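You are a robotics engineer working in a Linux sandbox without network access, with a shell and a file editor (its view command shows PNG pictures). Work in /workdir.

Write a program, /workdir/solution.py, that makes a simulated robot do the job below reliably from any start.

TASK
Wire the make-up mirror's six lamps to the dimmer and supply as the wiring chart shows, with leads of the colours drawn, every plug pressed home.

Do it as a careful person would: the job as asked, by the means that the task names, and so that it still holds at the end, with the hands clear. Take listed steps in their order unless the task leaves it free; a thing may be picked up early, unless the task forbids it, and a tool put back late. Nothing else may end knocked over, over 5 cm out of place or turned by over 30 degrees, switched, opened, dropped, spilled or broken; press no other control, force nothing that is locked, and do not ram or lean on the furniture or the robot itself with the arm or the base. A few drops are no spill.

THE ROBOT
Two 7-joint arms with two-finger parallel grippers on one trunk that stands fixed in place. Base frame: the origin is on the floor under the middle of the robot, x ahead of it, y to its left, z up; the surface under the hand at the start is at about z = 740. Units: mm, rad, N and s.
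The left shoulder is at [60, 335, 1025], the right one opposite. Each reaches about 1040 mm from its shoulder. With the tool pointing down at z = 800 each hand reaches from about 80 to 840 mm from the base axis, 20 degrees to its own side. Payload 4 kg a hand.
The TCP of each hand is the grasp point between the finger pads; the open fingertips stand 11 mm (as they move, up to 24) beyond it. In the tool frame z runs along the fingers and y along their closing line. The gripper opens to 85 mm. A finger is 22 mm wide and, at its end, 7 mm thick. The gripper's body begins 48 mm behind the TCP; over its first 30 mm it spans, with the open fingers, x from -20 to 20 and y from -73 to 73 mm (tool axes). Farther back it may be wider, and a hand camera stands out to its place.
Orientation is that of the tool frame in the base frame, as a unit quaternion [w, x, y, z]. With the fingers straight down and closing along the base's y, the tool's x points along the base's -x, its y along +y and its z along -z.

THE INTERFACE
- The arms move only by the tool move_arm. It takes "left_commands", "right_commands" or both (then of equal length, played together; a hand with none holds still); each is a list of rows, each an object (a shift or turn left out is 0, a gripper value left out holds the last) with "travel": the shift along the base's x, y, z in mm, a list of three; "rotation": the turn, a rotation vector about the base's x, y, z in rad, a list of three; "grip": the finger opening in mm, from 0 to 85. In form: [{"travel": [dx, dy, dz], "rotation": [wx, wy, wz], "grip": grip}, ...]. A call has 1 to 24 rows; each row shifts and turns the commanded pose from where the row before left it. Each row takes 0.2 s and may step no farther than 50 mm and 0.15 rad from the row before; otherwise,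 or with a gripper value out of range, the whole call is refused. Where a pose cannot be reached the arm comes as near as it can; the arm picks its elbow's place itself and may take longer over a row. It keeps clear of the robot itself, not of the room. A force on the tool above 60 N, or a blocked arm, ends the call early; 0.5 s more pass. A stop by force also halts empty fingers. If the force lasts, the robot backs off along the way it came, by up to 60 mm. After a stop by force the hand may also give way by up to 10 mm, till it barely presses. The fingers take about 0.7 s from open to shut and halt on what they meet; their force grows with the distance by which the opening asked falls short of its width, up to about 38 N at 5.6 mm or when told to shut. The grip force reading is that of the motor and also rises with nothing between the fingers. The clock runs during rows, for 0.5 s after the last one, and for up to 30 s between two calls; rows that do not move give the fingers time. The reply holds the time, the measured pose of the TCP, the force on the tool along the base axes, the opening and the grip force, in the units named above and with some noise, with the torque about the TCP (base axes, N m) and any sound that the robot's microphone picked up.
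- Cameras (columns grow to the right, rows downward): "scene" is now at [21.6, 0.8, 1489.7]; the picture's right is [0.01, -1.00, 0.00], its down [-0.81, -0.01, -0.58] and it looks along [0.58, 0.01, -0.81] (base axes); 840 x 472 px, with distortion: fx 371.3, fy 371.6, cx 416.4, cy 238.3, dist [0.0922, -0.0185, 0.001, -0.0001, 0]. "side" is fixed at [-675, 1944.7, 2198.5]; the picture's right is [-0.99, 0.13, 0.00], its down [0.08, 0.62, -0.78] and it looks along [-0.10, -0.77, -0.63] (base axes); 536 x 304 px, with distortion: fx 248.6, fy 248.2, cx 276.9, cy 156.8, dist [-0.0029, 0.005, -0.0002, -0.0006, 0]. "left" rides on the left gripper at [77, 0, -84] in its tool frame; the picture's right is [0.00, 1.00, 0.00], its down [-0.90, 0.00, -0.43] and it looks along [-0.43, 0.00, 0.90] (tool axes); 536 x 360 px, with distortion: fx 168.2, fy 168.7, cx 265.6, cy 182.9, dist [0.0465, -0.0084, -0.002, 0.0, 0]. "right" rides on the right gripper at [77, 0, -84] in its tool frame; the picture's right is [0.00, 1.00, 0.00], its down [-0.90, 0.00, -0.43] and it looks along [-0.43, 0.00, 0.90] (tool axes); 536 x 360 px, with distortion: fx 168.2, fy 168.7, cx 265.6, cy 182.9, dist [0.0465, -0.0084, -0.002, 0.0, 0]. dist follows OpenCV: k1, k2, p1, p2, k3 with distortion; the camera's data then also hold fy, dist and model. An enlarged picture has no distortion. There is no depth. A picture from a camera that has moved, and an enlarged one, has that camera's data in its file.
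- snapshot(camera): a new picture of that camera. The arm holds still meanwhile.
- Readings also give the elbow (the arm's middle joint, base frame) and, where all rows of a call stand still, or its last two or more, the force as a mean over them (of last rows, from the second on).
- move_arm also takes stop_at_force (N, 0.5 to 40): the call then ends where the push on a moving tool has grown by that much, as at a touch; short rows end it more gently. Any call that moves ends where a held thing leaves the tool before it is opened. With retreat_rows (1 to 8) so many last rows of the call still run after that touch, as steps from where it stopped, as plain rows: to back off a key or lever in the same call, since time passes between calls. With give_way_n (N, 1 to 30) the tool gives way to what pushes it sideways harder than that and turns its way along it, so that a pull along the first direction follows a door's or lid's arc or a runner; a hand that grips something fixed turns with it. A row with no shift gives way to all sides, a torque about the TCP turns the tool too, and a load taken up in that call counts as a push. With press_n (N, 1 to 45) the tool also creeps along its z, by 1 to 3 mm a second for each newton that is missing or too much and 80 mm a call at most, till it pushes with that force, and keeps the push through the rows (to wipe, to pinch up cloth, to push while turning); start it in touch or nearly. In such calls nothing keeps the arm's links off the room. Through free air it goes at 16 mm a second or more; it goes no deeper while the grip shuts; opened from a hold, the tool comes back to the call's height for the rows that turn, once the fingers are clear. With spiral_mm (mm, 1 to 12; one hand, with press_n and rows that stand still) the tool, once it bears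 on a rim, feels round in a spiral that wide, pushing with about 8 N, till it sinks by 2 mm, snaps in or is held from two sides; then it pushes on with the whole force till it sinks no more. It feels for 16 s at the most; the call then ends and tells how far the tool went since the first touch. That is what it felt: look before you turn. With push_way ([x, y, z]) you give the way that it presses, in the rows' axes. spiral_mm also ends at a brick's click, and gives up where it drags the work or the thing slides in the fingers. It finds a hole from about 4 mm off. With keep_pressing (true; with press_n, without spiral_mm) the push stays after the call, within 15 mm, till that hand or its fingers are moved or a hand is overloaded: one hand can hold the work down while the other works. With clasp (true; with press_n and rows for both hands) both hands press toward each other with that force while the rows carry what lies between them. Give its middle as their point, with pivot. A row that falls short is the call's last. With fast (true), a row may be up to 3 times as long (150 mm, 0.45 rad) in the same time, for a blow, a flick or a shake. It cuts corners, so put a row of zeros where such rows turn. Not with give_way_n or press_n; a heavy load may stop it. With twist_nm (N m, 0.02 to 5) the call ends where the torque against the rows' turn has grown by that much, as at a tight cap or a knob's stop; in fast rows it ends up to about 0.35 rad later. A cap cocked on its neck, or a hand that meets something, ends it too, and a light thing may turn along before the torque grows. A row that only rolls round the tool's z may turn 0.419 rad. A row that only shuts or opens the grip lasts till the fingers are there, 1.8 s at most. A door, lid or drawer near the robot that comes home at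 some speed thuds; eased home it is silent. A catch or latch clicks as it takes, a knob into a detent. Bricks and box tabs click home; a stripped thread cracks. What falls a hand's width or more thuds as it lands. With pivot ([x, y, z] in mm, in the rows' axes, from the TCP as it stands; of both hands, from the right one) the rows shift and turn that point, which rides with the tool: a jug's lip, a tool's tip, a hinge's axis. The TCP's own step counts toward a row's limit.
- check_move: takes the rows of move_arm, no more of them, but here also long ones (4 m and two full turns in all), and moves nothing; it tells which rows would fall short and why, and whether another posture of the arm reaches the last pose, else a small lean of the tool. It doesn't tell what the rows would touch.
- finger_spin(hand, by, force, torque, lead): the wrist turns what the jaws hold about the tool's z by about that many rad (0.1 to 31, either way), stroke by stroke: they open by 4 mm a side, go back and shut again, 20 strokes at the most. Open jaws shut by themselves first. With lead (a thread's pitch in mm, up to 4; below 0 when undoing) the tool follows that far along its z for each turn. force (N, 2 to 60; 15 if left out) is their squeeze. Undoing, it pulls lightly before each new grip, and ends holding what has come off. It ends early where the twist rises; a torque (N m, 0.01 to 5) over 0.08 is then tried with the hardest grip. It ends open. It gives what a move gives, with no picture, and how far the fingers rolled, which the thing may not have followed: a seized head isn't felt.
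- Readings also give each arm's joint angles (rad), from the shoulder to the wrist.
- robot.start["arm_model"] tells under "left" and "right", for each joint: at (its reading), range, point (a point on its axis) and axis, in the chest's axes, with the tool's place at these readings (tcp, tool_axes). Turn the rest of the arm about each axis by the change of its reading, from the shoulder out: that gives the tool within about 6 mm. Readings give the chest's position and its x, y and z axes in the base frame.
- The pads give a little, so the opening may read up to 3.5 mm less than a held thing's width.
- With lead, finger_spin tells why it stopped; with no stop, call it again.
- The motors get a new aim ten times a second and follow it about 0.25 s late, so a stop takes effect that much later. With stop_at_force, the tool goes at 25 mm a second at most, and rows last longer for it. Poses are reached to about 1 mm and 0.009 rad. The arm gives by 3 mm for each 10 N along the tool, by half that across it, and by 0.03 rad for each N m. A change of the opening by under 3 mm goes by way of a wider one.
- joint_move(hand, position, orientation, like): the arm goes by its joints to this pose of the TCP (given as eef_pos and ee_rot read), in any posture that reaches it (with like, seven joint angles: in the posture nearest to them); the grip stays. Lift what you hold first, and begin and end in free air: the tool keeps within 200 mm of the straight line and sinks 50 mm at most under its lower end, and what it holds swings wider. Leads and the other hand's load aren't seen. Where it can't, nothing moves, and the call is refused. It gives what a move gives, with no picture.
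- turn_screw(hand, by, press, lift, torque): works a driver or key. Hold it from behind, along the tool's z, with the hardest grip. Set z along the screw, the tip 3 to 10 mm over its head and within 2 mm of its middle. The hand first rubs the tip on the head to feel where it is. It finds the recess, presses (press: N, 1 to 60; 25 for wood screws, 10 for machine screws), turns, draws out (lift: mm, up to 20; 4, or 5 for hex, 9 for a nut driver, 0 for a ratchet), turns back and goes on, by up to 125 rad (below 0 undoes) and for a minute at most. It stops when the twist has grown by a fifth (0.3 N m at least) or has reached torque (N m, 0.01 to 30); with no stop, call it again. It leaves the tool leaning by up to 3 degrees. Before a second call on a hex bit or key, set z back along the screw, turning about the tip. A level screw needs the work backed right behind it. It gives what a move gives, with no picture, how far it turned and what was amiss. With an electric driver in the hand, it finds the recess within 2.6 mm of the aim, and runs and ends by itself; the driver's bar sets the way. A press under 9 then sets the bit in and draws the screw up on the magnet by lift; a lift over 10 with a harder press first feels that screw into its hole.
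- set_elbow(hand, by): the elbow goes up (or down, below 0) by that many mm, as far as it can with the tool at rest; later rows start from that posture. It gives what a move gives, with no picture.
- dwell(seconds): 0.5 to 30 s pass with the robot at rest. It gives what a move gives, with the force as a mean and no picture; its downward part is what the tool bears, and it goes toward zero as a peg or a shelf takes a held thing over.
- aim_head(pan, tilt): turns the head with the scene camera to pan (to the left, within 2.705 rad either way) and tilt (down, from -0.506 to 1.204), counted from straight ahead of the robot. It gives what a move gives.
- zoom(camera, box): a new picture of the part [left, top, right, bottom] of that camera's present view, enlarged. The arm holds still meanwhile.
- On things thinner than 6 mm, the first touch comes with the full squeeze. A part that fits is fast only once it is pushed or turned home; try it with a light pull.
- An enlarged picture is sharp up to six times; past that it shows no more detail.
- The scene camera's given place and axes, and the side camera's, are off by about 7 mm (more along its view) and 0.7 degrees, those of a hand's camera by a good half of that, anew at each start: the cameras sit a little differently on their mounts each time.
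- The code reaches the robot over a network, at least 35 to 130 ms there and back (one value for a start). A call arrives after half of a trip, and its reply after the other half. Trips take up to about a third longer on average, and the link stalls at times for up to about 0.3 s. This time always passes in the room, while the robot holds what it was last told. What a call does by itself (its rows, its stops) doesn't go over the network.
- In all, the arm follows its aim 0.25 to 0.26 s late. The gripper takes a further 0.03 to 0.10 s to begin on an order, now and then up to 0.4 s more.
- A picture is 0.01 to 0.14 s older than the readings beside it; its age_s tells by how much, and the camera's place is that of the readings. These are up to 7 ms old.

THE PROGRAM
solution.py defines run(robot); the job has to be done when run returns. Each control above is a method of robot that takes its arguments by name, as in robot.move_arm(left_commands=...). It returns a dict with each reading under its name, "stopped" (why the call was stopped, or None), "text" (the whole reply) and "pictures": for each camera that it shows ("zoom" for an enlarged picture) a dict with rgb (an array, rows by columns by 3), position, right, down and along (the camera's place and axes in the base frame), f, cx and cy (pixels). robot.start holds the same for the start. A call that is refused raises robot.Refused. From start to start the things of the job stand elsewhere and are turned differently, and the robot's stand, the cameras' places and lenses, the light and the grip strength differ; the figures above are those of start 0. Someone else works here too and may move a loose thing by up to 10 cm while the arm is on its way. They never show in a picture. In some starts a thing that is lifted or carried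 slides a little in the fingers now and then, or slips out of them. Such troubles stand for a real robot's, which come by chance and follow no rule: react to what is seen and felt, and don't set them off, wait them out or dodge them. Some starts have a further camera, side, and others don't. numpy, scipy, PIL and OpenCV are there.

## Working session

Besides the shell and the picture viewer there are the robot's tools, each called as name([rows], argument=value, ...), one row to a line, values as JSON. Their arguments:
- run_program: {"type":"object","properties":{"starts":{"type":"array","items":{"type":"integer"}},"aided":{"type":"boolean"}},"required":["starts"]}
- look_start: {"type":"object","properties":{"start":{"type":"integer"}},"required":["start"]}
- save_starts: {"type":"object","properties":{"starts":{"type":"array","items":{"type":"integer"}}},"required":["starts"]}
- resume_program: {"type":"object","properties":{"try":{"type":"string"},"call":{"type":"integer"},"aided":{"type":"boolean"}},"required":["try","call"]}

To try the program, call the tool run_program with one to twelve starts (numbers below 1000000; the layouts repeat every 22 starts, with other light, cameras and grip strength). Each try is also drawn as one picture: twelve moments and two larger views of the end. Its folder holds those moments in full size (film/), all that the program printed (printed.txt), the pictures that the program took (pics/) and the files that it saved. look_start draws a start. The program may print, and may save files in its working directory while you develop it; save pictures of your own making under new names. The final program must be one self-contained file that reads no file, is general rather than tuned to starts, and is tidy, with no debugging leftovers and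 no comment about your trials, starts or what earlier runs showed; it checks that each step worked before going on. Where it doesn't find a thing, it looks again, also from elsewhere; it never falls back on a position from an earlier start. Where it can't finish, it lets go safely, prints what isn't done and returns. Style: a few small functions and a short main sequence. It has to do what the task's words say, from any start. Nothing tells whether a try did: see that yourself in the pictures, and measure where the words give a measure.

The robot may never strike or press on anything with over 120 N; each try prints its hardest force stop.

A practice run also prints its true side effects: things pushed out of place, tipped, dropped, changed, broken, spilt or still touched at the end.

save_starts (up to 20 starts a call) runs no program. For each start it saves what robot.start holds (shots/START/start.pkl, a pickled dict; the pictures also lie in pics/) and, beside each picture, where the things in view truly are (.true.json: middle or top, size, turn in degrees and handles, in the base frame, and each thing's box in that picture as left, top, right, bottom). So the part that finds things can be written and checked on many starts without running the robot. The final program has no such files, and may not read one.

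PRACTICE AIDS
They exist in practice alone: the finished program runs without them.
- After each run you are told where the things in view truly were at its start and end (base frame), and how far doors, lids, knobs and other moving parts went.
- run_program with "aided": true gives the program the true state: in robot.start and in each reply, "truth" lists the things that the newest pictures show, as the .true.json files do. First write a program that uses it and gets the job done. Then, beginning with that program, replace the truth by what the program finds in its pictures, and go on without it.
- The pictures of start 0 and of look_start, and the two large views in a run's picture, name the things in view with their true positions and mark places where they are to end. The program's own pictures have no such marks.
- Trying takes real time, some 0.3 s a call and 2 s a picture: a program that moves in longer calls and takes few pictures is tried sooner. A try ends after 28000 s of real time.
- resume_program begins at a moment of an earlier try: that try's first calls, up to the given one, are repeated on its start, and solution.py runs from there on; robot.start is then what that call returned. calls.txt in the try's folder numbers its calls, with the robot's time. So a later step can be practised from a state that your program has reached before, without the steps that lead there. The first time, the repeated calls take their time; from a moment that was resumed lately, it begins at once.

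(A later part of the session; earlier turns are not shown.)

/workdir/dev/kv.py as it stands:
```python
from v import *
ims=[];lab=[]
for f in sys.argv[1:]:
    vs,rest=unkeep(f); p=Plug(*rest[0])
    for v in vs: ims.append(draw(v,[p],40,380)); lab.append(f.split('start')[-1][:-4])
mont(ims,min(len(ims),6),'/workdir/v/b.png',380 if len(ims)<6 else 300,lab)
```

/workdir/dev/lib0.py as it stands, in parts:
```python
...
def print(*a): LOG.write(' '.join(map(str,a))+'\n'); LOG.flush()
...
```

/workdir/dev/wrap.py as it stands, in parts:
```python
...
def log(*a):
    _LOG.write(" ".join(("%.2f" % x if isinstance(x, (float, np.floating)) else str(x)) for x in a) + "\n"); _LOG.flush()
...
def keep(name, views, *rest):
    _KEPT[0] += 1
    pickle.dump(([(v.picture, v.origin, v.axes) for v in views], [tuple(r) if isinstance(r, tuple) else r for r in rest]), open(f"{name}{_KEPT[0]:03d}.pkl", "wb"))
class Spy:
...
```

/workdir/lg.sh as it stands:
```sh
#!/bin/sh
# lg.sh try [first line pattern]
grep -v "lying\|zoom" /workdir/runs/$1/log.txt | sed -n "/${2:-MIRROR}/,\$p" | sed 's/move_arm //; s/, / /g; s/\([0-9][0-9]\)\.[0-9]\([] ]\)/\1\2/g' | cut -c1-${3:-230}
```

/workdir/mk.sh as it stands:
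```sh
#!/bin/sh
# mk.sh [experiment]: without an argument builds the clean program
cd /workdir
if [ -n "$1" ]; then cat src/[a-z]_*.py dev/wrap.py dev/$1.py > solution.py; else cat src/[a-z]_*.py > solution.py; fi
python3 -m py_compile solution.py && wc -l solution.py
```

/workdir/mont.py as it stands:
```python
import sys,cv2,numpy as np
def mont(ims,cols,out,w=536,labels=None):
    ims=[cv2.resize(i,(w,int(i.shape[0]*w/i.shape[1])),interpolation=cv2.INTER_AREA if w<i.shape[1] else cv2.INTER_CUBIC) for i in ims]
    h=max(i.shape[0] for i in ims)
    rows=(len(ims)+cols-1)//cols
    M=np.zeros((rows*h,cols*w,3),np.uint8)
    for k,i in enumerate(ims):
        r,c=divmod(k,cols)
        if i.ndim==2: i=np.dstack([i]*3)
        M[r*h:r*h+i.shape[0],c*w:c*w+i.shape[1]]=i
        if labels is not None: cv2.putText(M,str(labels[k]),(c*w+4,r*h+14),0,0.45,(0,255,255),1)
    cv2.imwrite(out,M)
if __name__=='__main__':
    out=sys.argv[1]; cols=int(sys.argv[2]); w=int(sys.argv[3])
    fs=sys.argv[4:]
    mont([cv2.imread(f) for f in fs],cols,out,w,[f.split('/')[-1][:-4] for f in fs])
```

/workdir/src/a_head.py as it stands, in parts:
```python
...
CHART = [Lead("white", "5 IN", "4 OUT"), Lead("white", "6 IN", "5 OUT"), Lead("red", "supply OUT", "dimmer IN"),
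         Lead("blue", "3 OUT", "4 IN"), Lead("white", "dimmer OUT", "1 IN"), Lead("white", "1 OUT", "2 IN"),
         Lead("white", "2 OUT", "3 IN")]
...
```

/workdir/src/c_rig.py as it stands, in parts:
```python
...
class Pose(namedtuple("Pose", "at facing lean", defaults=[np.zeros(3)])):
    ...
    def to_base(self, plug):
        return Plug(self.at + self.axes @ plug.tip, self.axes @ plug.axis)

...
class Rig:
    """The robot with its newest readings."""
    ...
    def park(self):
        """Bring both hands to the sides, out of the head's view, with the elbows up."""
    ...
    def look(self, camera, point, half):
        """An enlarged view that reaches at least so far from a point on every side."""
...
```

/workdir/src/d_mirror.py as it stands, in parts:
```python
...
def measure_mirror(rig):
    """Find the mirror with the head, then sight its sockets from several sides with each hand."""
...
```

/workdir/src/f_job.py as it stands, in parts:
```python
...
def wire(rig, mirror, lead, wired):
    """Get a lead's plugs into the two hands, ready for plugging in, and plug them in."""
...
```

```bash
cd /workdir; ./lg.sh 016_start0 "" 400 | grep -v "^  #.*[0-9} ] $" ; python3 dev/kv.py runs/016_start0/held*.pkl; python3 mont.py v/a.png 2 840 $(ls runs/016_start0/pics/*zoom.png | tail -15 | head -2)  $(ls runs/016_start0/pics/*zoom.png | tail -2)
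```

```text
MIRROR [599.23 -78.68 773.84] 0.05 [ 3.4  -7.72 -4.99 -0.33  1.63 -0.43] [-2.5   3.24 -0.52 -0.28 -0.09 -0.03] [ 2.14  2.57  2.   -0.24  0.34  0.81]
LEAD Lead(colour='white' left='5 IN' right='4 OUT') {'left': array([90. 33.]) 'right': array([-90.  33.])}
   choose 2.34 left Plug(tip=array([352.37 185.05 745.04]) axis=array([0.48 0.88 0.  ])) 1 0.00
   INHAND left [-1.   0.1 -1.7  0.3] t 76.60
   hanging [-10.99   3.19  -1.54] [ 0.17 -0.18  0.97] 0.77 0.74 gap 0.73
   INHAND right [ 1.8 -0.4 -2.2  2.1] t 94.30
   hanging [-6.37 -6.04  8.28] [-0.12  0.2   0.97] 0.71 0.59 gap 0.28
   INHAND left [-0.7 -0.3  1.1  0.7] t 115.60
  # 75 t 125.60 L [698 -111 808] F[-0.1 -0.6 0.6] w10 q[0.6 1.3 0.7 0.7 -1.3 1.3 -1.6] ey111 {'press_n': 18} ['the left tool went since the first touch: [0.0 0.6 -6.9]' 'heard: snap' 'stopped in row 4 (left hand): it sank and bears again or is held from two sides; the commanded pose is now the measured one']
   pressed [-0.9   0.13 -8.75] True
  # 79 t 131.90 R [698 -169 806] F[-0.7 1.4 1.1] w10 q[0.1 1.1 0.2 1.0 -0.9 1.2 -1.1] ey-304 {'press_n': 18} ['the right tool went since the first touch: [-0.7 0.7 -8.4]' 'heard: snap' 'stopped in row 4 (right hand): it sank and bears again or is held from two sides; the commanded pose is now the measured one']
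   pressed [ -1.14   1.65 -10.42] True
LEAD Lead(colour='white' left='6 IN' right='5 OUT') {'left': array([90. 33.]) 'right': array([-75.  33.])}
   choose 2.46 right Plug(tip=array([ 396.08 -257.58  745.04]) axis=array([ 0.06 -1.    0.  ])) 1 0.00
   INHAND right [ 2.2 -0.4 -0.9  0. ] t 168.20
   hanging [-8.72  2.2  -1.71] [0.12 0.14 0.98] 0.78 0.63 gap 0.53
   INHAND left [ 0.3  0.5 -0.9 -0.7] t 186.10
   hanging [-2.23  6.03  8.96] [-0.12 -0.19  0.97] 0.75 0.69 gap 0.19
   INHAND right [ 0.4 -0.2  4.8  0.8] t 207.40
  # 130 t 217.80 L [698 12 808] F[0.3 0.4 0.0] w10 q[0.3 1.1 0.2 0.9 -0.9 1.1 -1.4] ey224 {'press_n': 18} ['the left tool went since the first touch: [-0.2 0.3 -6.8]' 'heard: snap' 'stopped in row 4 (left hand): it sank and bears again or is held from two sides; the commanded pose is now the measured one']
   pressed [-0.9  -0.71 -9.69] True
  # 135 t 234.80 R [701 -50 811] F[-0.4 0.4 0.6] w10 q[0.3 1.2 0.3 0.7 -0.9 1.5 -1.2] ey-236 {'press_n': 18} ['the right tool went since the first touch: [0.6 -7.0 -10]' 'heard: snap' 'stopped in row 4 (right hand): it sank and bears again or is held from two sides; the commanded pose is now the measured one']
   SLID right [-1.5 -0.1  3.7  5. ] t 234.80
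   pressed [ 0.44 -5.25 -6.59] True
```

View /workdir/v/a.png

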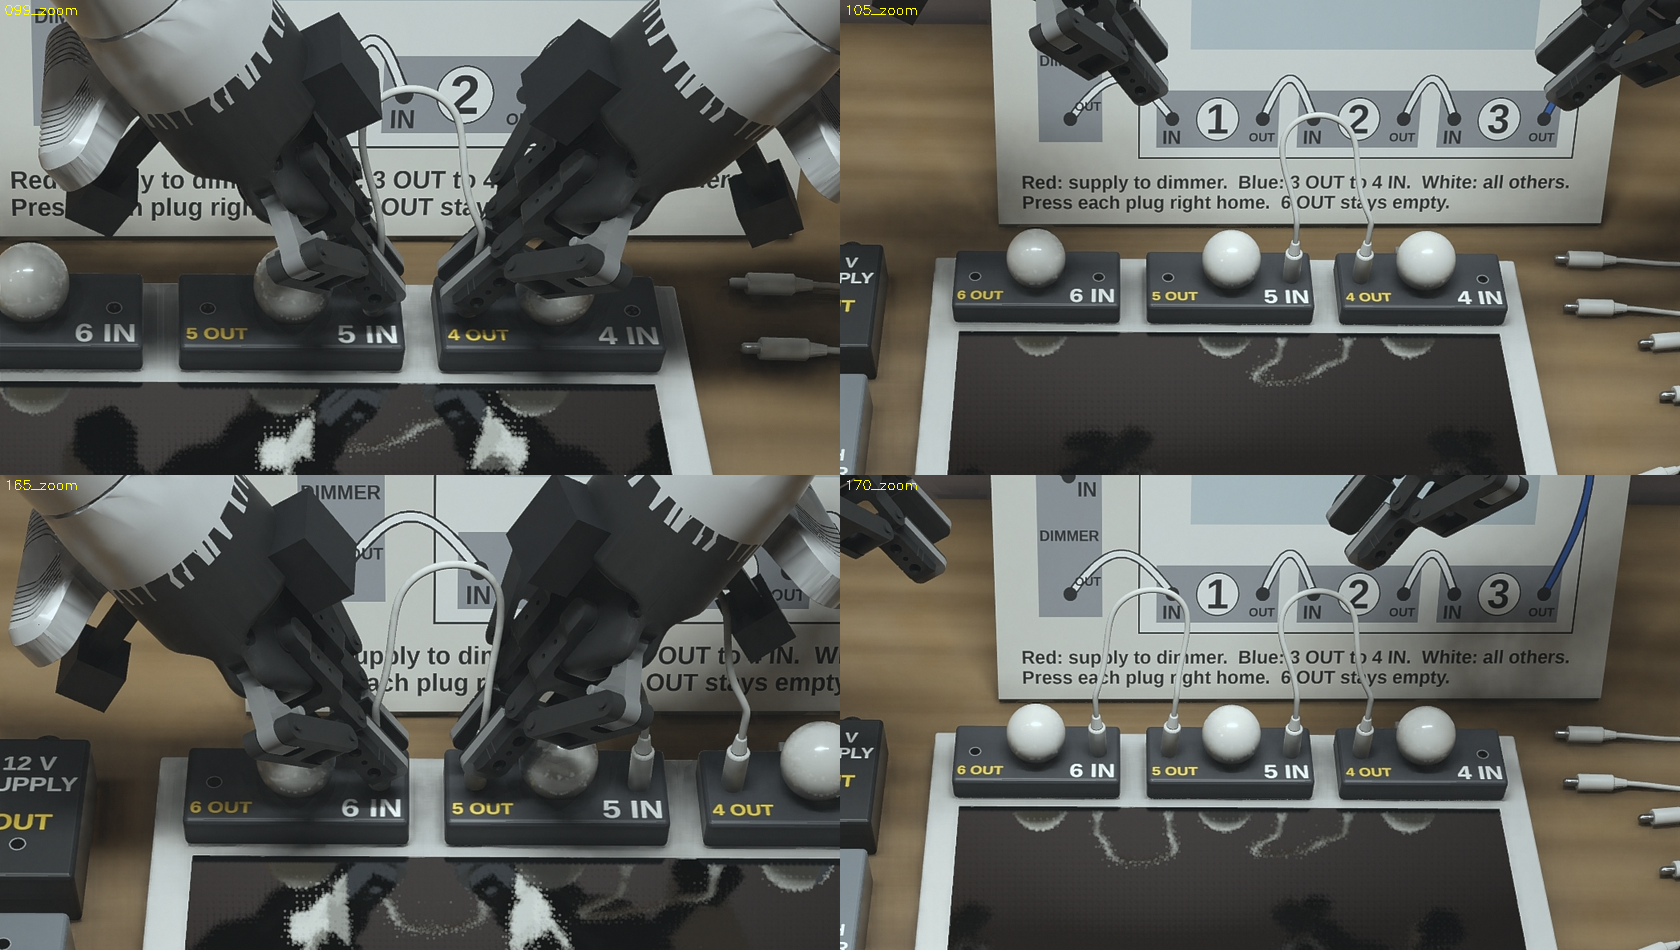

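View /workdir/v/b.png

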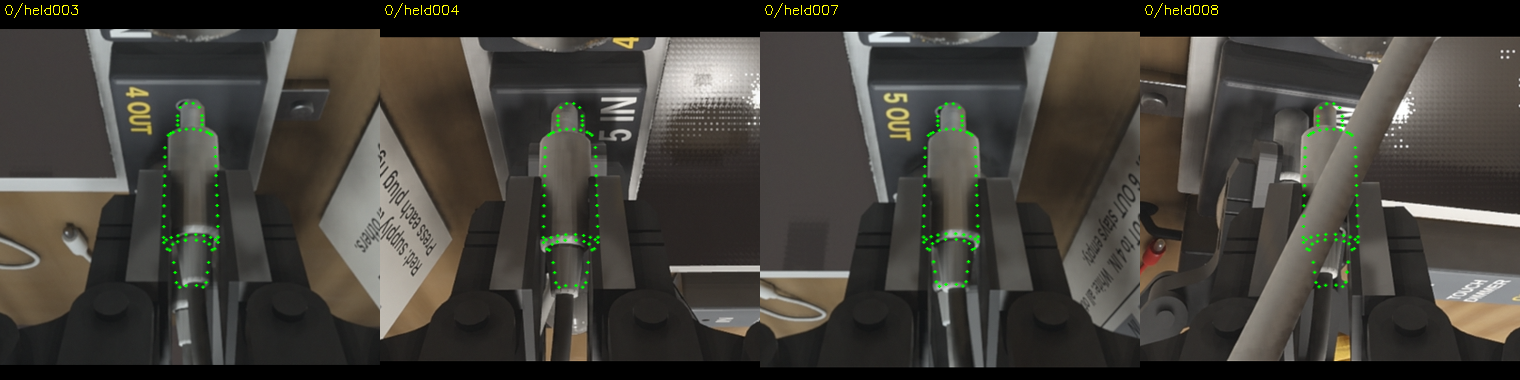

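```bash
cd /workdir/dev && cat >> wrap.py <<'E'
_WATCH = []
def _near(rig, c, r=30):
    return [t["centre"] + [t.get("tilt")] for t in rig.robot.truth or [] if "plug" in t["name"] and np.linalg.norm(np.array(t["centre"]) - c) < r]
_hanging, _call2, _clasp, _survey = hanging_plug, Rig.call, Rig.clasp, survey
def hanging_plug(views, near):
    p = _hanging(views, near); _WATCH[:] = [p.tip + 21 * p.axis]; _WATCH.extend(_near(RIG, _WATCH[0])); return p
def _watch_call(rig, control, **kw):
    global RIG
    RIG = rig
    r = _call2(rig, control, **kw)
    if _WATCH: _WATCH.extend(_near(rig, _WATCH[0]))
    return r
def _watch_clasp(rig, *a, **k):
    try: _clasp(rig, *a, **k)
    finally:
        if len(_WATCH) > 1: log("   watch", *[(np.array(w[:3]) - _WATCH[0]).round(1) for w in _WATCH[1:]])
        _WATCH.clear()
def survey(view, mirror, centre):
    r = _survey(view, mirror, centre)
    keep("surv", [view], mirror, centre, RIG.robot.truth); return r
Rig.call, Rig.clasp = _watch_call, _watch_clasp
E
cat > x2.py <<'E'
def run(robot):
    rig = Rig(Spy(robot))
    mirror = measure_mirror(rig)
    pickle.dump((tuple(mirror), rig.mounts), open("cal.pkl", "wb"))
    log("MIRROR", mirror.centre, mirror.yaw*100, *[(v*np.repeat((1,100),3)) for v in rig.mounts.values()])
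    for i in range(7):
        try:
            if not wire(rig, mirror, CHART[i], CHART[:i]): break
        except Exception:
            log(traceback.format_exc()); print("crash"); return
    rig.park()
    keep("end", [rig.look("scene", mirror.to_base((0,40,30)), 170)], mirror)
E
cd .. && ./mk.sh x2
```

```text
809 solution.py
```

run_program(starts=[1,4,9,19,13], aided=true)

```text
start 1: the program ran to its end; ended at 315 s after 169 calls; force stops 0; side effects: ml white0 a is still touched; picture: runs/017_start1/film.png
truly, at the start (base frame, mm): red link lead middle [823.0, 344.0, 743.0]; red barrel plug middle [775.0, 284.0, 745.0], turned -27.0 degrees; red barrel plug middle [816.0, 268.0, 745.0], turned 166.0 degrees; blue link lead middle [633.0, 431.0, 742.0]; blue barrel plug middle [615.0, 337.0, 745.0], turned 3.0 degrees; blue barrel plug middle [659.0, 339.0, 745.0], turned -178.0 degrees; white link lead middle [472.0, 391.0, 743.0]; white barrel plug middle [462.0, 320.0, 745.0], turned 6.0 degrees; white barrel plug middle [505.0, 328.0, 745.0], turned -164.0 degrees; white link lead middle [412.0, -265.0, 743.0]; white barrel plug middle [379.0, -201.0, 745.0], turned 13.0 degrees; white barrel plug middle [423.0, -194.0, 745.0], turned -176.0 degrees; white link lead middle [551.0, -338.0, 743.0]; white barrel plug middle [527.0, -270.0, 745.0], turned 6.0 degrees; white barrel plug middle [571.0, -269.0, 745.0], turned 176.0 degrees; white link lead middle [621.0, -392.0, 743.0]
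truly, at the end (base frame, mm): red link lead middle [823.0, 344.0, 743.0]; red barrel plug middle [775.0, 284.0, 745.0], turned -27.0 degrees; red barrel plug middle [816.0, 268.0, 745.0], turned 166.0 degrees; blue link lead middle [633.0, 431.0, 742.0]; blue barrel plug middle [615.0, 337.0, 745.0], turned 3.0 degrees; blue barrel plug middle [659.0, 339.0, 745.0], turned -178.0 degrees; white link lead middle [345.0, 458.0, 924.0]; white barrel plug middle [402.0, 470.0, 1004.0], turned 109.0 degrees; white barrel plug middle [348.0, 469.0, 811.0], turned 142.0 degrees; white link lead middle [712.0, -99.0, 851.0]; white barrel plug middle [698.0, -115.0, 786.0], turned -163.0 degrees; white barrel plug middle [698.0, -70.0, 786.0], turned 154.0 degrees; white link lead middle [551.0, -338.0, 743.0]; white barrel plug middle [527.0, -270.0, 745.0], turned 6.0 degrees; white barrel plug middle [571.0, -269.0, 745.0], turned 176.0 degrees; white link lead middle [621.0, -392.0, 743.0]

start 4: the program ran to its end; ended at 269 s after 123 calls; force stops 0; side effects: ml white1 a is still touched; ml white1 b is still touched; picture: runs/017_start4/film.png
truly, at the start (base frame, mm): red link lead middle [787.0, 277.0, 743.0]; red barrel plug middle [744.0, 214.0, 745.0], turned -23.0 degrees; red barrel plug middle [786.0, 201.0, 745.0], turned 170.0 degrees; blue link lead middle [634.0, 338.0, 742.0]; blue barrel plug middle [613.0, 244.0, 745.0], turned 1.0 degrees; blue barrel plug middle [657.0, 245.0, 745.0], turned 180.0 degrees; white link lead middle [428.0, 233.0, 743.0]; white barrel plug middle [430.0, 162.0, 745.0], turned 16.0 degrees; white barrel plug middle [472.0, 177.0, 745.0], turned -154.0 degrees; white link lead middle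 [475.0, -397.0, 743.0]; white barrel plug middle [439.0, -336.0, 745.0], turned 17.0 degrees; white barrel plug middle [481.0, -326.0, 745.0], turned -173.0 degrees; white link lead middle [547.0, -438.0, 743.0]; white barrel plug middle [534.0, -368.0, 745.0], turned -3.0 degrees; white barrel plug middle [577.0, -373.0, 745.0], turned 168.0 degrees; white link lead middle [695.0, -469.0, 743.0]
truly, at the end (base frame, mm): red link lead middle [787.0, 277.0, 743.0]; red barrel plug middle [744.0, 214.0, 745.0], turned -23.0 degrees; red barrel plug middle [786.0, 201.0, 745.0], turned 170.0 degrees; blue link lead middle [634.0, 338.0, 742.0]; blue barrel plug middle [613.0, 244.0, 745.0], turned 1.0 degrees; blue barrel plug middle [657.0, 245.0, 745.0], turned 180.0 degrees; white link lead middle [428.0, 233.0, 743.0]; white barrel plug middle [430.0, 162.0, 745.0], turned 16.0 degrees; white barrel plug middle [472.0, 177.0, 745.0], turned -154.0 degrees; white link lead middle [765.0, -179.0, 857.0]; white barrel plug middle [747.0, -218.0, 820.0], turned -165.0 degrees; white barrel plug middle [756.0, -192.0, 776.0], turned 156.0 degrees; white link lead middle [547.0, -438.0, 743.0]; white barrel plug middle [534.0, -368.0, 745.0], turned -3.0 degrees; white barrel plug middle [577.0, -373.0, 745.0], turned 168.0 degrees; white link lead middle [695.0, -469.0, 743.0]
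crash

start 9: the program ran to its end; ended at 659 s after 393 calls; force stops 0; side effects: ml white2 a is still touched; picture: runs/017_start9/film.png
truly, at the start (base frame, mm): red link lead middle [801.0, 280.0, 743.0]; red barrel plug middle [758.0, 217.0, 745.0], turned -24.0 degrees; red barrel plug middle [800.0, 203.0, 745.0], turned 170.0 degrees; blue link lead middle [668.0, 316.0, 742.0]; blue barrel plug middle [627.0, 230.0, 745.0], turned -12.0 degrees; blue barrel plug middle [670.0, 220.0, 745.0], turned 167.0 degrees; white link lead middle [432.0, 253.0, 743.0]; white barrel plug middle [429.0, 181.0, 745.0], turned 11.0 degrees; white barrel plug middle [471.0, 193.0, 745.0], turned -159.0 degrees; white link lead middle [458.0, -422.0, 743.0]; white barrel plug middle [444.0, -352.0, 745.0], turned -2.0 degrees; white barrel plug middle [487.0, -357.0, 745.0], turned 169.0 degrees; white link lead middle [598.0, -435.0, 743.0]; white barrel plug middle [580.0, -366.0, 745.0], turned 1.0 degrees; white barrel plug middle [624.0, -369.0, 745.0], turned 172.0 degrees; white link lead middle [661.0, -476.0, 743.0]
truly, at the end (base frame, mm): red link lead middle [686.0, 134.0, 855.0]; red barrel plug middle [708.0, 126.0, 786.0], turned 166.0 degrees; red barrel plug middle [648.0, 125.0, 786.0], turned -140.0 degrees; blue link lead middle [647.0, -316.0, 834.0]; blue barrel plug middle [748.0, -294.0, 786.0], turned -96.0 degrees; blue barrel plug middle [548.0, -295.0, 786.0], turned 105.0 degrees; white link lead middle [763.0, -59.0, 849.0]; white barrel plug middle [748.0, -44.0, 786.0], turned 174.0 degrees; white barrel plug middle [748.0, -90.0, 786.0], turned -165.0 degrees; white link lead middle [763.0, -197.0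, 850.0]; white barrel plug middle [748.0, -215.0, 786.0], turned -163.0 degrees; white barrel plug middle [748.0, -169.0, 786.0], turned 165.0 degrees; white link lead middle [488.0, -342.0, 928.0]; white barrel plug middle [423.0, -335.0, 1000.0], turned 85.0 degrees; white barrel plug middle [489.0, -327.0, 816.0], turned 43.0 degrees; white link lead middle [561.0, 76.0, 848.0]

start 19: the program ran to its end; ended at 859 s after 521 calls; force stops 0; side effects: none; picture: runs/017_start19/film.png
truly, at the start (base frame, mm): red link lead middle [738.0, 535.0, 743.0]; red barrel plug middle [701.0, 468.0, 745.0], turned -18.0 degrees; red barrel plug middle [744.0, 459.0, 745.0], turned 176.0 degrees; blue link lead middle [607.0, 518.0, 742.0]; blue barrel plug middle [605.0, 422.0, 745.0], turned 12.0 degrees; blue barrel plug middle [648.0, 431.0, 745.0], turned -169.0 degrees; white link lead middle [521.0, 519.0, 743.0]; white barrel plug middle [504.0, 449.0, 745.0], turned 0.0 degrees; white barrel plug middle [548.0, 452.0, 745.0], turned -170.0 degrees; white link lead middle [439.0, -119.0, 743.0]; white barrel plug middle [382.0, -76.0, 745.0], turned 39.0 degrees; white barrel plug middle [418.0, -51.0, 745.0], turned -150.0 degrees; white link lead middle [572.0, -249.0, 743.0]; white barrel plug middle [579.0, -178.0, 745.0], turned -19.0 degrees; white barrel plug middle [619.0, -196.0, 745.0], turned 151.0 degrees; white link lead middle [696.0, -268.0, 743.0]
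truly, at the end (base frame, mm): red link lead middle [688.0, 324.0, 856.0]; red barrel plug middle [708.0, 325.0, 786.0], turned 162.0 degrees; red barrel plug middle [648.0, 325.0, 786.0], turned -146.0 degrees; blue link lead middle [655.0, -61.0, 823.0]; blue barrel plug middle [548.0, -95.0, 786.0], turned 133.0 degrees; blue barrel plug middle [748.0, -95.0, 786.0], turned -124.0 degrees; white link lead middle [762.0, 140.0, 850.0]; white barrel plug middle [748.0, 157.0, 786.0], turned 165.0 degrees; white barrel plug middle [748.0, 110.0, 786.0], turned -171.0 degrees; white link lead middle [761.0, 3.0, 851.0]; white barrel plug middle [748.0, -15.0, 786.0], turned -165.0 degrees; white barrel plug middle [748.0, 30.0, 786.0], turned 143.0 degrees; white link lead middle [560.0, 278.0, 848.0]; white barrel plug middle [547.0, 236.0, 786.0], turned -165.0 degrees; white barrel plug middle [548.0, 325.0, 786.0], turned 142.0 degrees; white link lead middle [561.0, 127.0, 851.0]

start 13: the program ran to its end; ended at 900 s after 576 calls; force stops 0; side effects: none; picture: runs/017_start13/film.png
truly, at the start (base frame, mm): red link lead middle [663.0, 414.0, 743.0]; red barrel plug middle [675.0, 339.0, 745.0], turned 20.0 degrees; red barrel plug middle [715.0, 358.0, 745.0], turned -145.0 degrees; blue link lead middle [595.0, 420.0, 742.0]; blue barrel plug middle [553.0, 333.0, 745.0], turned -12.0 degrees; blue barrel plug middle [596.0, 324.0, 745.0], turned 167.0 degrees; white link lead middle [362.0, 280.0, 743.0]; white barrel plug middle [349.0, 210.0, 745.0], turned 3.0 degrees; white barrel plug middle [393.0, 216.0, 745.0], turned -166.0 degrees; white link lead middle [482.0, -400.0, 744.0]; white barrel plug middle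 [461.0, -331.0, 745.0], turned -180.0 degrees; white barrel plug middle [505.0, -332.0, 746.0], turned 155.0 degrees; white link lead middle [516.0, -342.0, 743.0]; white barrel plug middle [504.0, -272.0, 745.0], turned 170.0 degrees; white barrel plug middle [548.0, -278.0, 745.0], turned -6.0 degrees; white link lead middle [662.0, -376.0, 743.0]
truly, at the end (base frame, mm): red link lead middle [638.0, 222.0, 855.0]; red barrel plug middle [658.0, 225.0, 786.0], turned 162.0 degrees; red barrel plug middle [598.0, 224.0, 786.0], turned -144.0 degrees; blue link lead middle [604.0, -162.0, 820.0]; blue barrel plug middle [498.0, -195.0, 786.0], turned 116.0 degrees; blue barrel plug middle [698.0, -195.0, 786.0], turned -108.0 degrees; white link lead middle [711.0, -87.0, 851.0]; white barrel plug middle [698.0, -70.0, 786.0], turned 166.0 degrees; white barrel plug middle [698.0, -115.0, 786.0], turned -147.0 degrees; white link lead middle [711.0, 24.0, 850.0]; white barrel plug middle [698.0, 10.0, 786.0], turned -180.0 degrees; white barrel plug middle [698.0, 55.0, 786.0], turned 135.0 degrees; white link lead middle [511.0, 176.0, 848.0]; white barrel plug middle [498.0, 135.0, 786.0], turned -163.0 degrees; white barrel plug middle [498.0, 226.0, 786.0], turned 145.0 degrees; white link lead middle [510.0, 26.0, 851.0]
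```

```bash
cd /workdir && ls && wc -l src/*.py dev/*.py && cat mk.sh lg.sh && cat src/a_head.py src/b_vision.py
```

```text
__pycache__
dev
lg.sh
mk.sh
mont.py
pics
runs
shots
solution.py
src
start0
v
   64 src/a_head.py
  133 src/b_vision.py
  134 src/c_rig.py
   99 src/d_mirror.py
   67 src/e_plugs.py
  211 src/f_job.py
   26 dev/e1.py
   20 dev/e2.py
   31 dev/e3.py
   19 dev/e4.py
   23 dev/e5.py
    8 dev/ed.py
   41 dev/fitold.py
    6 dev/kv.py
   81 dev/lib0.py
   23 dev/t1.py
   47 dev/t2.py
   25 dev/t3.py
   32 dev/t4.py
   13 dev/t5.py
   16 dev/t6.py
   13 dev/t7.py
   11 dev/t8.py
    8 dev/u.py
   22 dev/v.py
   89 dev/wrap.py
   11 dev/x1.py
   12 dev/x2.py
   23 dev/x3.py
 1308 total
#!/bin/sh
# mk.sh [experiment]: without an argument builds the clean program
cd /workdir
if [ -n "$1" ]; then cat src/[a-z]_*.py dev/wrap.py dev/$1.py > solution.py; else cat src/[a-z]_*.py > solution.py; fi
python3 -m py_compile solution.py && wc -l solution.py
#!/bin/sh
# lg.sh try [first line pattern]
grep -v "lying\|zoom" /workdir/runs/$1/log.txt | sed -n "/${2:-MIRROR}/,\$p" | sed 's/move_arm //; s/, / /g; s/\([0-9][0-9]\)\.[0-9]\([] ]\)/\1\2/g' | cut -c1-${3:-230}
"""Wire the make-up mirror: seven leads, fourteen barrel plugs, upright sockets.

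A lead is lifted by one plug. Each hand then takes a plug as it hangs tip down
from the other hand, and presses it into its socket, leaning to its own side.
Lengths are in mm. The mirror's frame has its origin amid the lamps' sockets,
x away from the robot and y to its left.
"""
from collections import namedtuple
from itertools import product

import cv2
import numpy as np
from scipy.ndimage import maximum_filter
from scipy.optimize import least_squares
from scipy.spatial.transform import Rotation

UP = np.array([0.0, 0.0, 1.0])
SIDE = {"left": 1, "right": -1}
OTHER = {"left": "right", "right": "left"}

SOCKETS = {
    "1 IN": (-100, 165), "1 OUT": (-100, 85), "2 IN": (-100, 40), "2 OUT": (-100, -40),
    "3 IN": (-100, -85), "3 OUT": (-100, -165), "4 IN": (100, -165), "4 OUT": (100, -85),
    "5 IN": (100, -40), "5 OUT": (100, 40), "6 IN": (100, 85), "6 OUT": (100, 165),
    "dimmer OUT": (-100, 255), "dimmer IN": (0, 255), "supply OUT": (60, 255),
}
BULBS = np.array([(x, y, 21.0) for x in (-100, 100) for y in (-125, 0, 125)])
Lead = namedtuple("Lead", "colour left right")  # with the socket that each hand serves
CHART = [Lead("white", "5 IN", "4 OUT"), Lead("white", "6 IN", "5 OUT"), Lead("red", "supply OUT", "dimmer IN"),
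         Lead("blue", "3 OUT", "4 IN"), Lead("white", "dimmer OUT", "1 IN"), Lead("white", "1 OUT", "2 IN"),
         Lead("white", "2 OUT", "3 IN")]
LENGTH = {"white": 190, "red": 210, "blue": 290}
SLACK = 8
SURVEY_SPOTS = [(-190, -270), (130, -270), (-190, 290), (130, 290)]
BENCH_Z = 740.0
SOCKET_HEIGHT = 34.3

# A plug, measured from its tip: barrel, body, then the lead's tapering sleeve.
BARREL, BODY, SLEEVE = 9.7, 33.3, 42.3
BARREL_R, BODY_R, SLEEVE_R = 2.75, 5.5, (3.95, 2.7)
MIDDLE = (BARREL + BODY) / 2

# The robot. Places on a hand are in its tool frame.
CAMERAS = ("scene", "left", "right")
CAMERA_AT, CAMERA_ALONG = np.array([77, 0, -84]), np.array([-0.24, 0, 0.97])
SHOULDER, WRIST, REACH = np.array([60, 335, 1025]), 310, 715
FINGERTIP, FINGER_HALF = 24.0, 11.0
HAND = np.array([[(-11, -20, -34), (11, 20, 24)], [(-19, -50, -78), (19, 50, -34)],  # boxes: fingers, their links,
                 [(-38, -40, -310), (38, 40, -88)], [(60, -13, -101), (94, 13, -67)]])  # the wrist, the camera
CORNER = (18.0, 2.5)  # the fingertips' low corner, above a held plug's tip and beside its axis
PARK = {"left": (400, 470, 1020), "right": (420, -335, 1020)}
ELBOW_UP = [0, 0.2, 0, 1.7, 0, 1.25, 0]
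SIGHTING_POSES = np.radians([(-90, 90, 25), (-10, 180, 20), (10, 0, 0), (90, 110, 25), (90, 90, -5)])
OUTWARD = {"left": 1.25, "right": -1.25}  # the bearings to which the hands lean at the handover
STILL = {"travel": [0, 0, 0]}

Plug = namedtuple("Plug", "tip axis")  # the axis runs from the tip to the lead
Hold = namedtuple("Hold", "plug ready")  # a plug in the tool frame; ready if it can be plugged in like that


class Setback(Exception):
    """A step didn't work out."""


# ---------------------------------------------------------------- geometry

def unit(v):
    v = np.asarray(v, float)
    return v / np.linalg.norm(v, axis=-1, keepdims=True)


def turn(rotvec):
    return Rotation.from_rotvec(rotvec).as_matrix()


def heading(angle):
    return np.array([np.cos(angle), np.sin(angle), 0.0])


def bearing(v):
    return np.arctan2(v[1], v[0])


def nearest_angle(angle, to):
    return to + (angle - to + np.pi) % (2 * np.pi) - np.pi


def middle(plug):
    return plug.tip + MIDDLE * plug.axis


def plug_about(point, axis, from_tip=MIDDLE):
    return Plug(point - from_tip * axis, axis)


# ------------------------------------------------------------------ seeing

class View:
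    """An enlarged picture, with its camera corrected for how it sits on its mount."""

    def __init__(self, picture, mount):
        axes = np.array([picture[key] for key in ("right", "down", "along")])
        self.origin = picture["position"] + mount[:3] @ axes
        self.axes = turn(-mount[3:]) @ axes
        self.f, self.centre = picture["f"], np.array([picture["cx"], picture["cy"]])
        self.picture, self.rgb = picture, picture["rgb"]
        self.cache = {}

    def project(self, points):
        local = (points - self.origin) @ self.axes.T
        return self.f * local[..., :2] / local[..., 2:] + self.centre

    def scale(self, point):
        """Pixels to the mm at a point."""
        return self.f / ((point - self.origin) @ self.axes[2])

    def shows(self, points, margin=0):
        pixel = self.project(points)
        return np.all((pixel > margin) & (pixel < np.array(self.rgb.shape[1::-1]) - margin), axis=-1)

    def tones(self, blur=0.8):
        """Smoothed log colours, in which a shadow only adds a constant."""
        if blur not in self.cache:
            self.cache[blur] = np.log(cv2.GaussianBlur(self.rgb.astype(np.float32), (0, 0), blur) + 20)
        return self.cache[blur]

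    def sample(self, points, blur=0.8):
        """The tones at a two-dimensional array of points."""
        pixels = self.project(points).astype(np.float32)
        return cv2.remap(self.tones(blur), pixels, None, cv2.INTER_LINEAR, borderMode=cv2.BORDER_REPLICATE)

    def onto(self, points, anchor, normal=UP):
        """Where the lines of sight through some points meet a plane."""
        sights = points - self.origin
        return self.origin + sights * ((anchor - self.origin) @ normal / (sights @ normal))[..., None]


def grid(centre, half, step, ways=np.eye(3)[:2]):
    """Points in rows and columns round a centre, level unless two other ways are given."""
    rows, columns = (np.arange(-round(h / step), round(h / step) + 1) * step for h in np.broadcast_to(half, 2))
    return centre + rows[:, None, None] * ways[0] + columns[None, :, None] * ways[1]


def blobs(image, size):
    return cv2.GaussianBlur(image, (0, 0), size) - cv2.GaussianBlur(image, (0, 0), 2.7 * size)


def peak(scores):
    return np.unravel_index(scores.argmax(), scores.shape)


def outline(plug, eye):
    """Points on the edges that a plug shows to the eye, and the outward way at each."""
    sight = unit(middle(plug) - eye)
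    across = unit(np.cross(plug.axis, sight))
    toward = np.cross(plug.axis, across)
    end_on, side_on = plug.axis @ sight, -toward @ sight
    sides = [(s, BODY_R) for s in np.linspace(BARREL + 1.5, BODY - 1.5, round(3 + 8 * side_on))]
    sides += [(s, np.interp(s, (BODY, SLEEVE), SLEEVE_R)) for s in (37, 39, 41)]
    sides += [(s, BARREL_R) for s in (3, 4.2, 5.4) if (BARREL - s) * side_on > -BODY_R * end_on]
    # A rim: its distance from the tip, its radius, and angles round it that are negative toward the tip.
    rims = [(BARREL, BODY_R, (-0.55, -0.7, -0.85, -1.15, -1.43)), (BODY, BODY_R, (0.5, 0.65))]
    if plug.axis[2] > 0.5:  # lit from above, the steps of an upright plug are bright rings
        rims += [(BODY, BODY_R, -np.linspace(0.2, 1.4, 5)), (BODY + 0.5, SLEEVE_R[0], (-0.4, -0.85, -1.3)),
                 (SLEEVE, SLEEVE_R[1], (-0.6, -1.2))]
    flip = np.copysign(1, end_on)
    half = [(s, r, 0, 1, 0) for s, r in sides]
    half += [(s, r * np.cos(a), r * np.sin(a) * flip, abs(end_on) * np.cos(a), np.sin(a)) for s, r, angles in rims for a in angles]
    half += [(BARREL_R * (1 - side_on * np.cos(a)), BARREL_R * np.sin(a), -BARREL_R * end_on * np.cos(a), np.sin(a), -np.cos(a))
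             for a in (0.3, 0.9)]
    rows = np.vstack([half, np.array(half) * (1, -1, 1, -1, 1)])
    return plug.tip + rows[:, :3] @ (plug.axis, across, toward), unit(rows[:, 3:] @ (across, np.cross(sight, across)))


def match_plug(view, guesses, radius, step=0.5):
    """The guess that fits the picture best when shifted across the line of sight, so shifted, after its score."""
    centre = np.mean([middle(guess) for guess in guesses], axis=0)
    first = unit(np.cross(centre - view.origin, view.axes[0]))
    ways = np.array([first, unit(np.cross(centre - view.origin, first))])
    border = round(34 / step)
    screen = grid(centre, radius + border * step, step, ways)
    tones = view.sample(screen, blur=max(0.7, round(0.35 * view.scale(centre), 1)))
    slopes = np.gradient(tones, step, axis=0) + 1j * np.gradient(tones, step, axis=1)
    steepness = np.linalg.norm(slopes, axis=2)
    edges = (slopes ** 2).sum(2) / (steepness + 0.03) ** 2 * view.shows(screen)
    size = len(screen) - 2 * border
    best = (-1.0, None)
    for guess in guesses:
        points, outward = outline(guess, view.origin)
        points = view.onto(points, centre, centre - view.origin)
        corners = np.rint((points - centre) @ ways.T / step).astype(int) + border
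        weights = ((outward @ ways.T @ (1, -1j)) ** 2).astype(np.complex64)
        scores = sum((w * edges[i:i + size, j:j + size]).real for w, (i, j) in zip(weights, corners)) / len(points)
        if scores.max() > best[0]:
            i, j = peak(scores)
            best = (scores.max(), Plug(guess.tip + screen[i + border, j + border] - centre, guess.axis))
    return best
```

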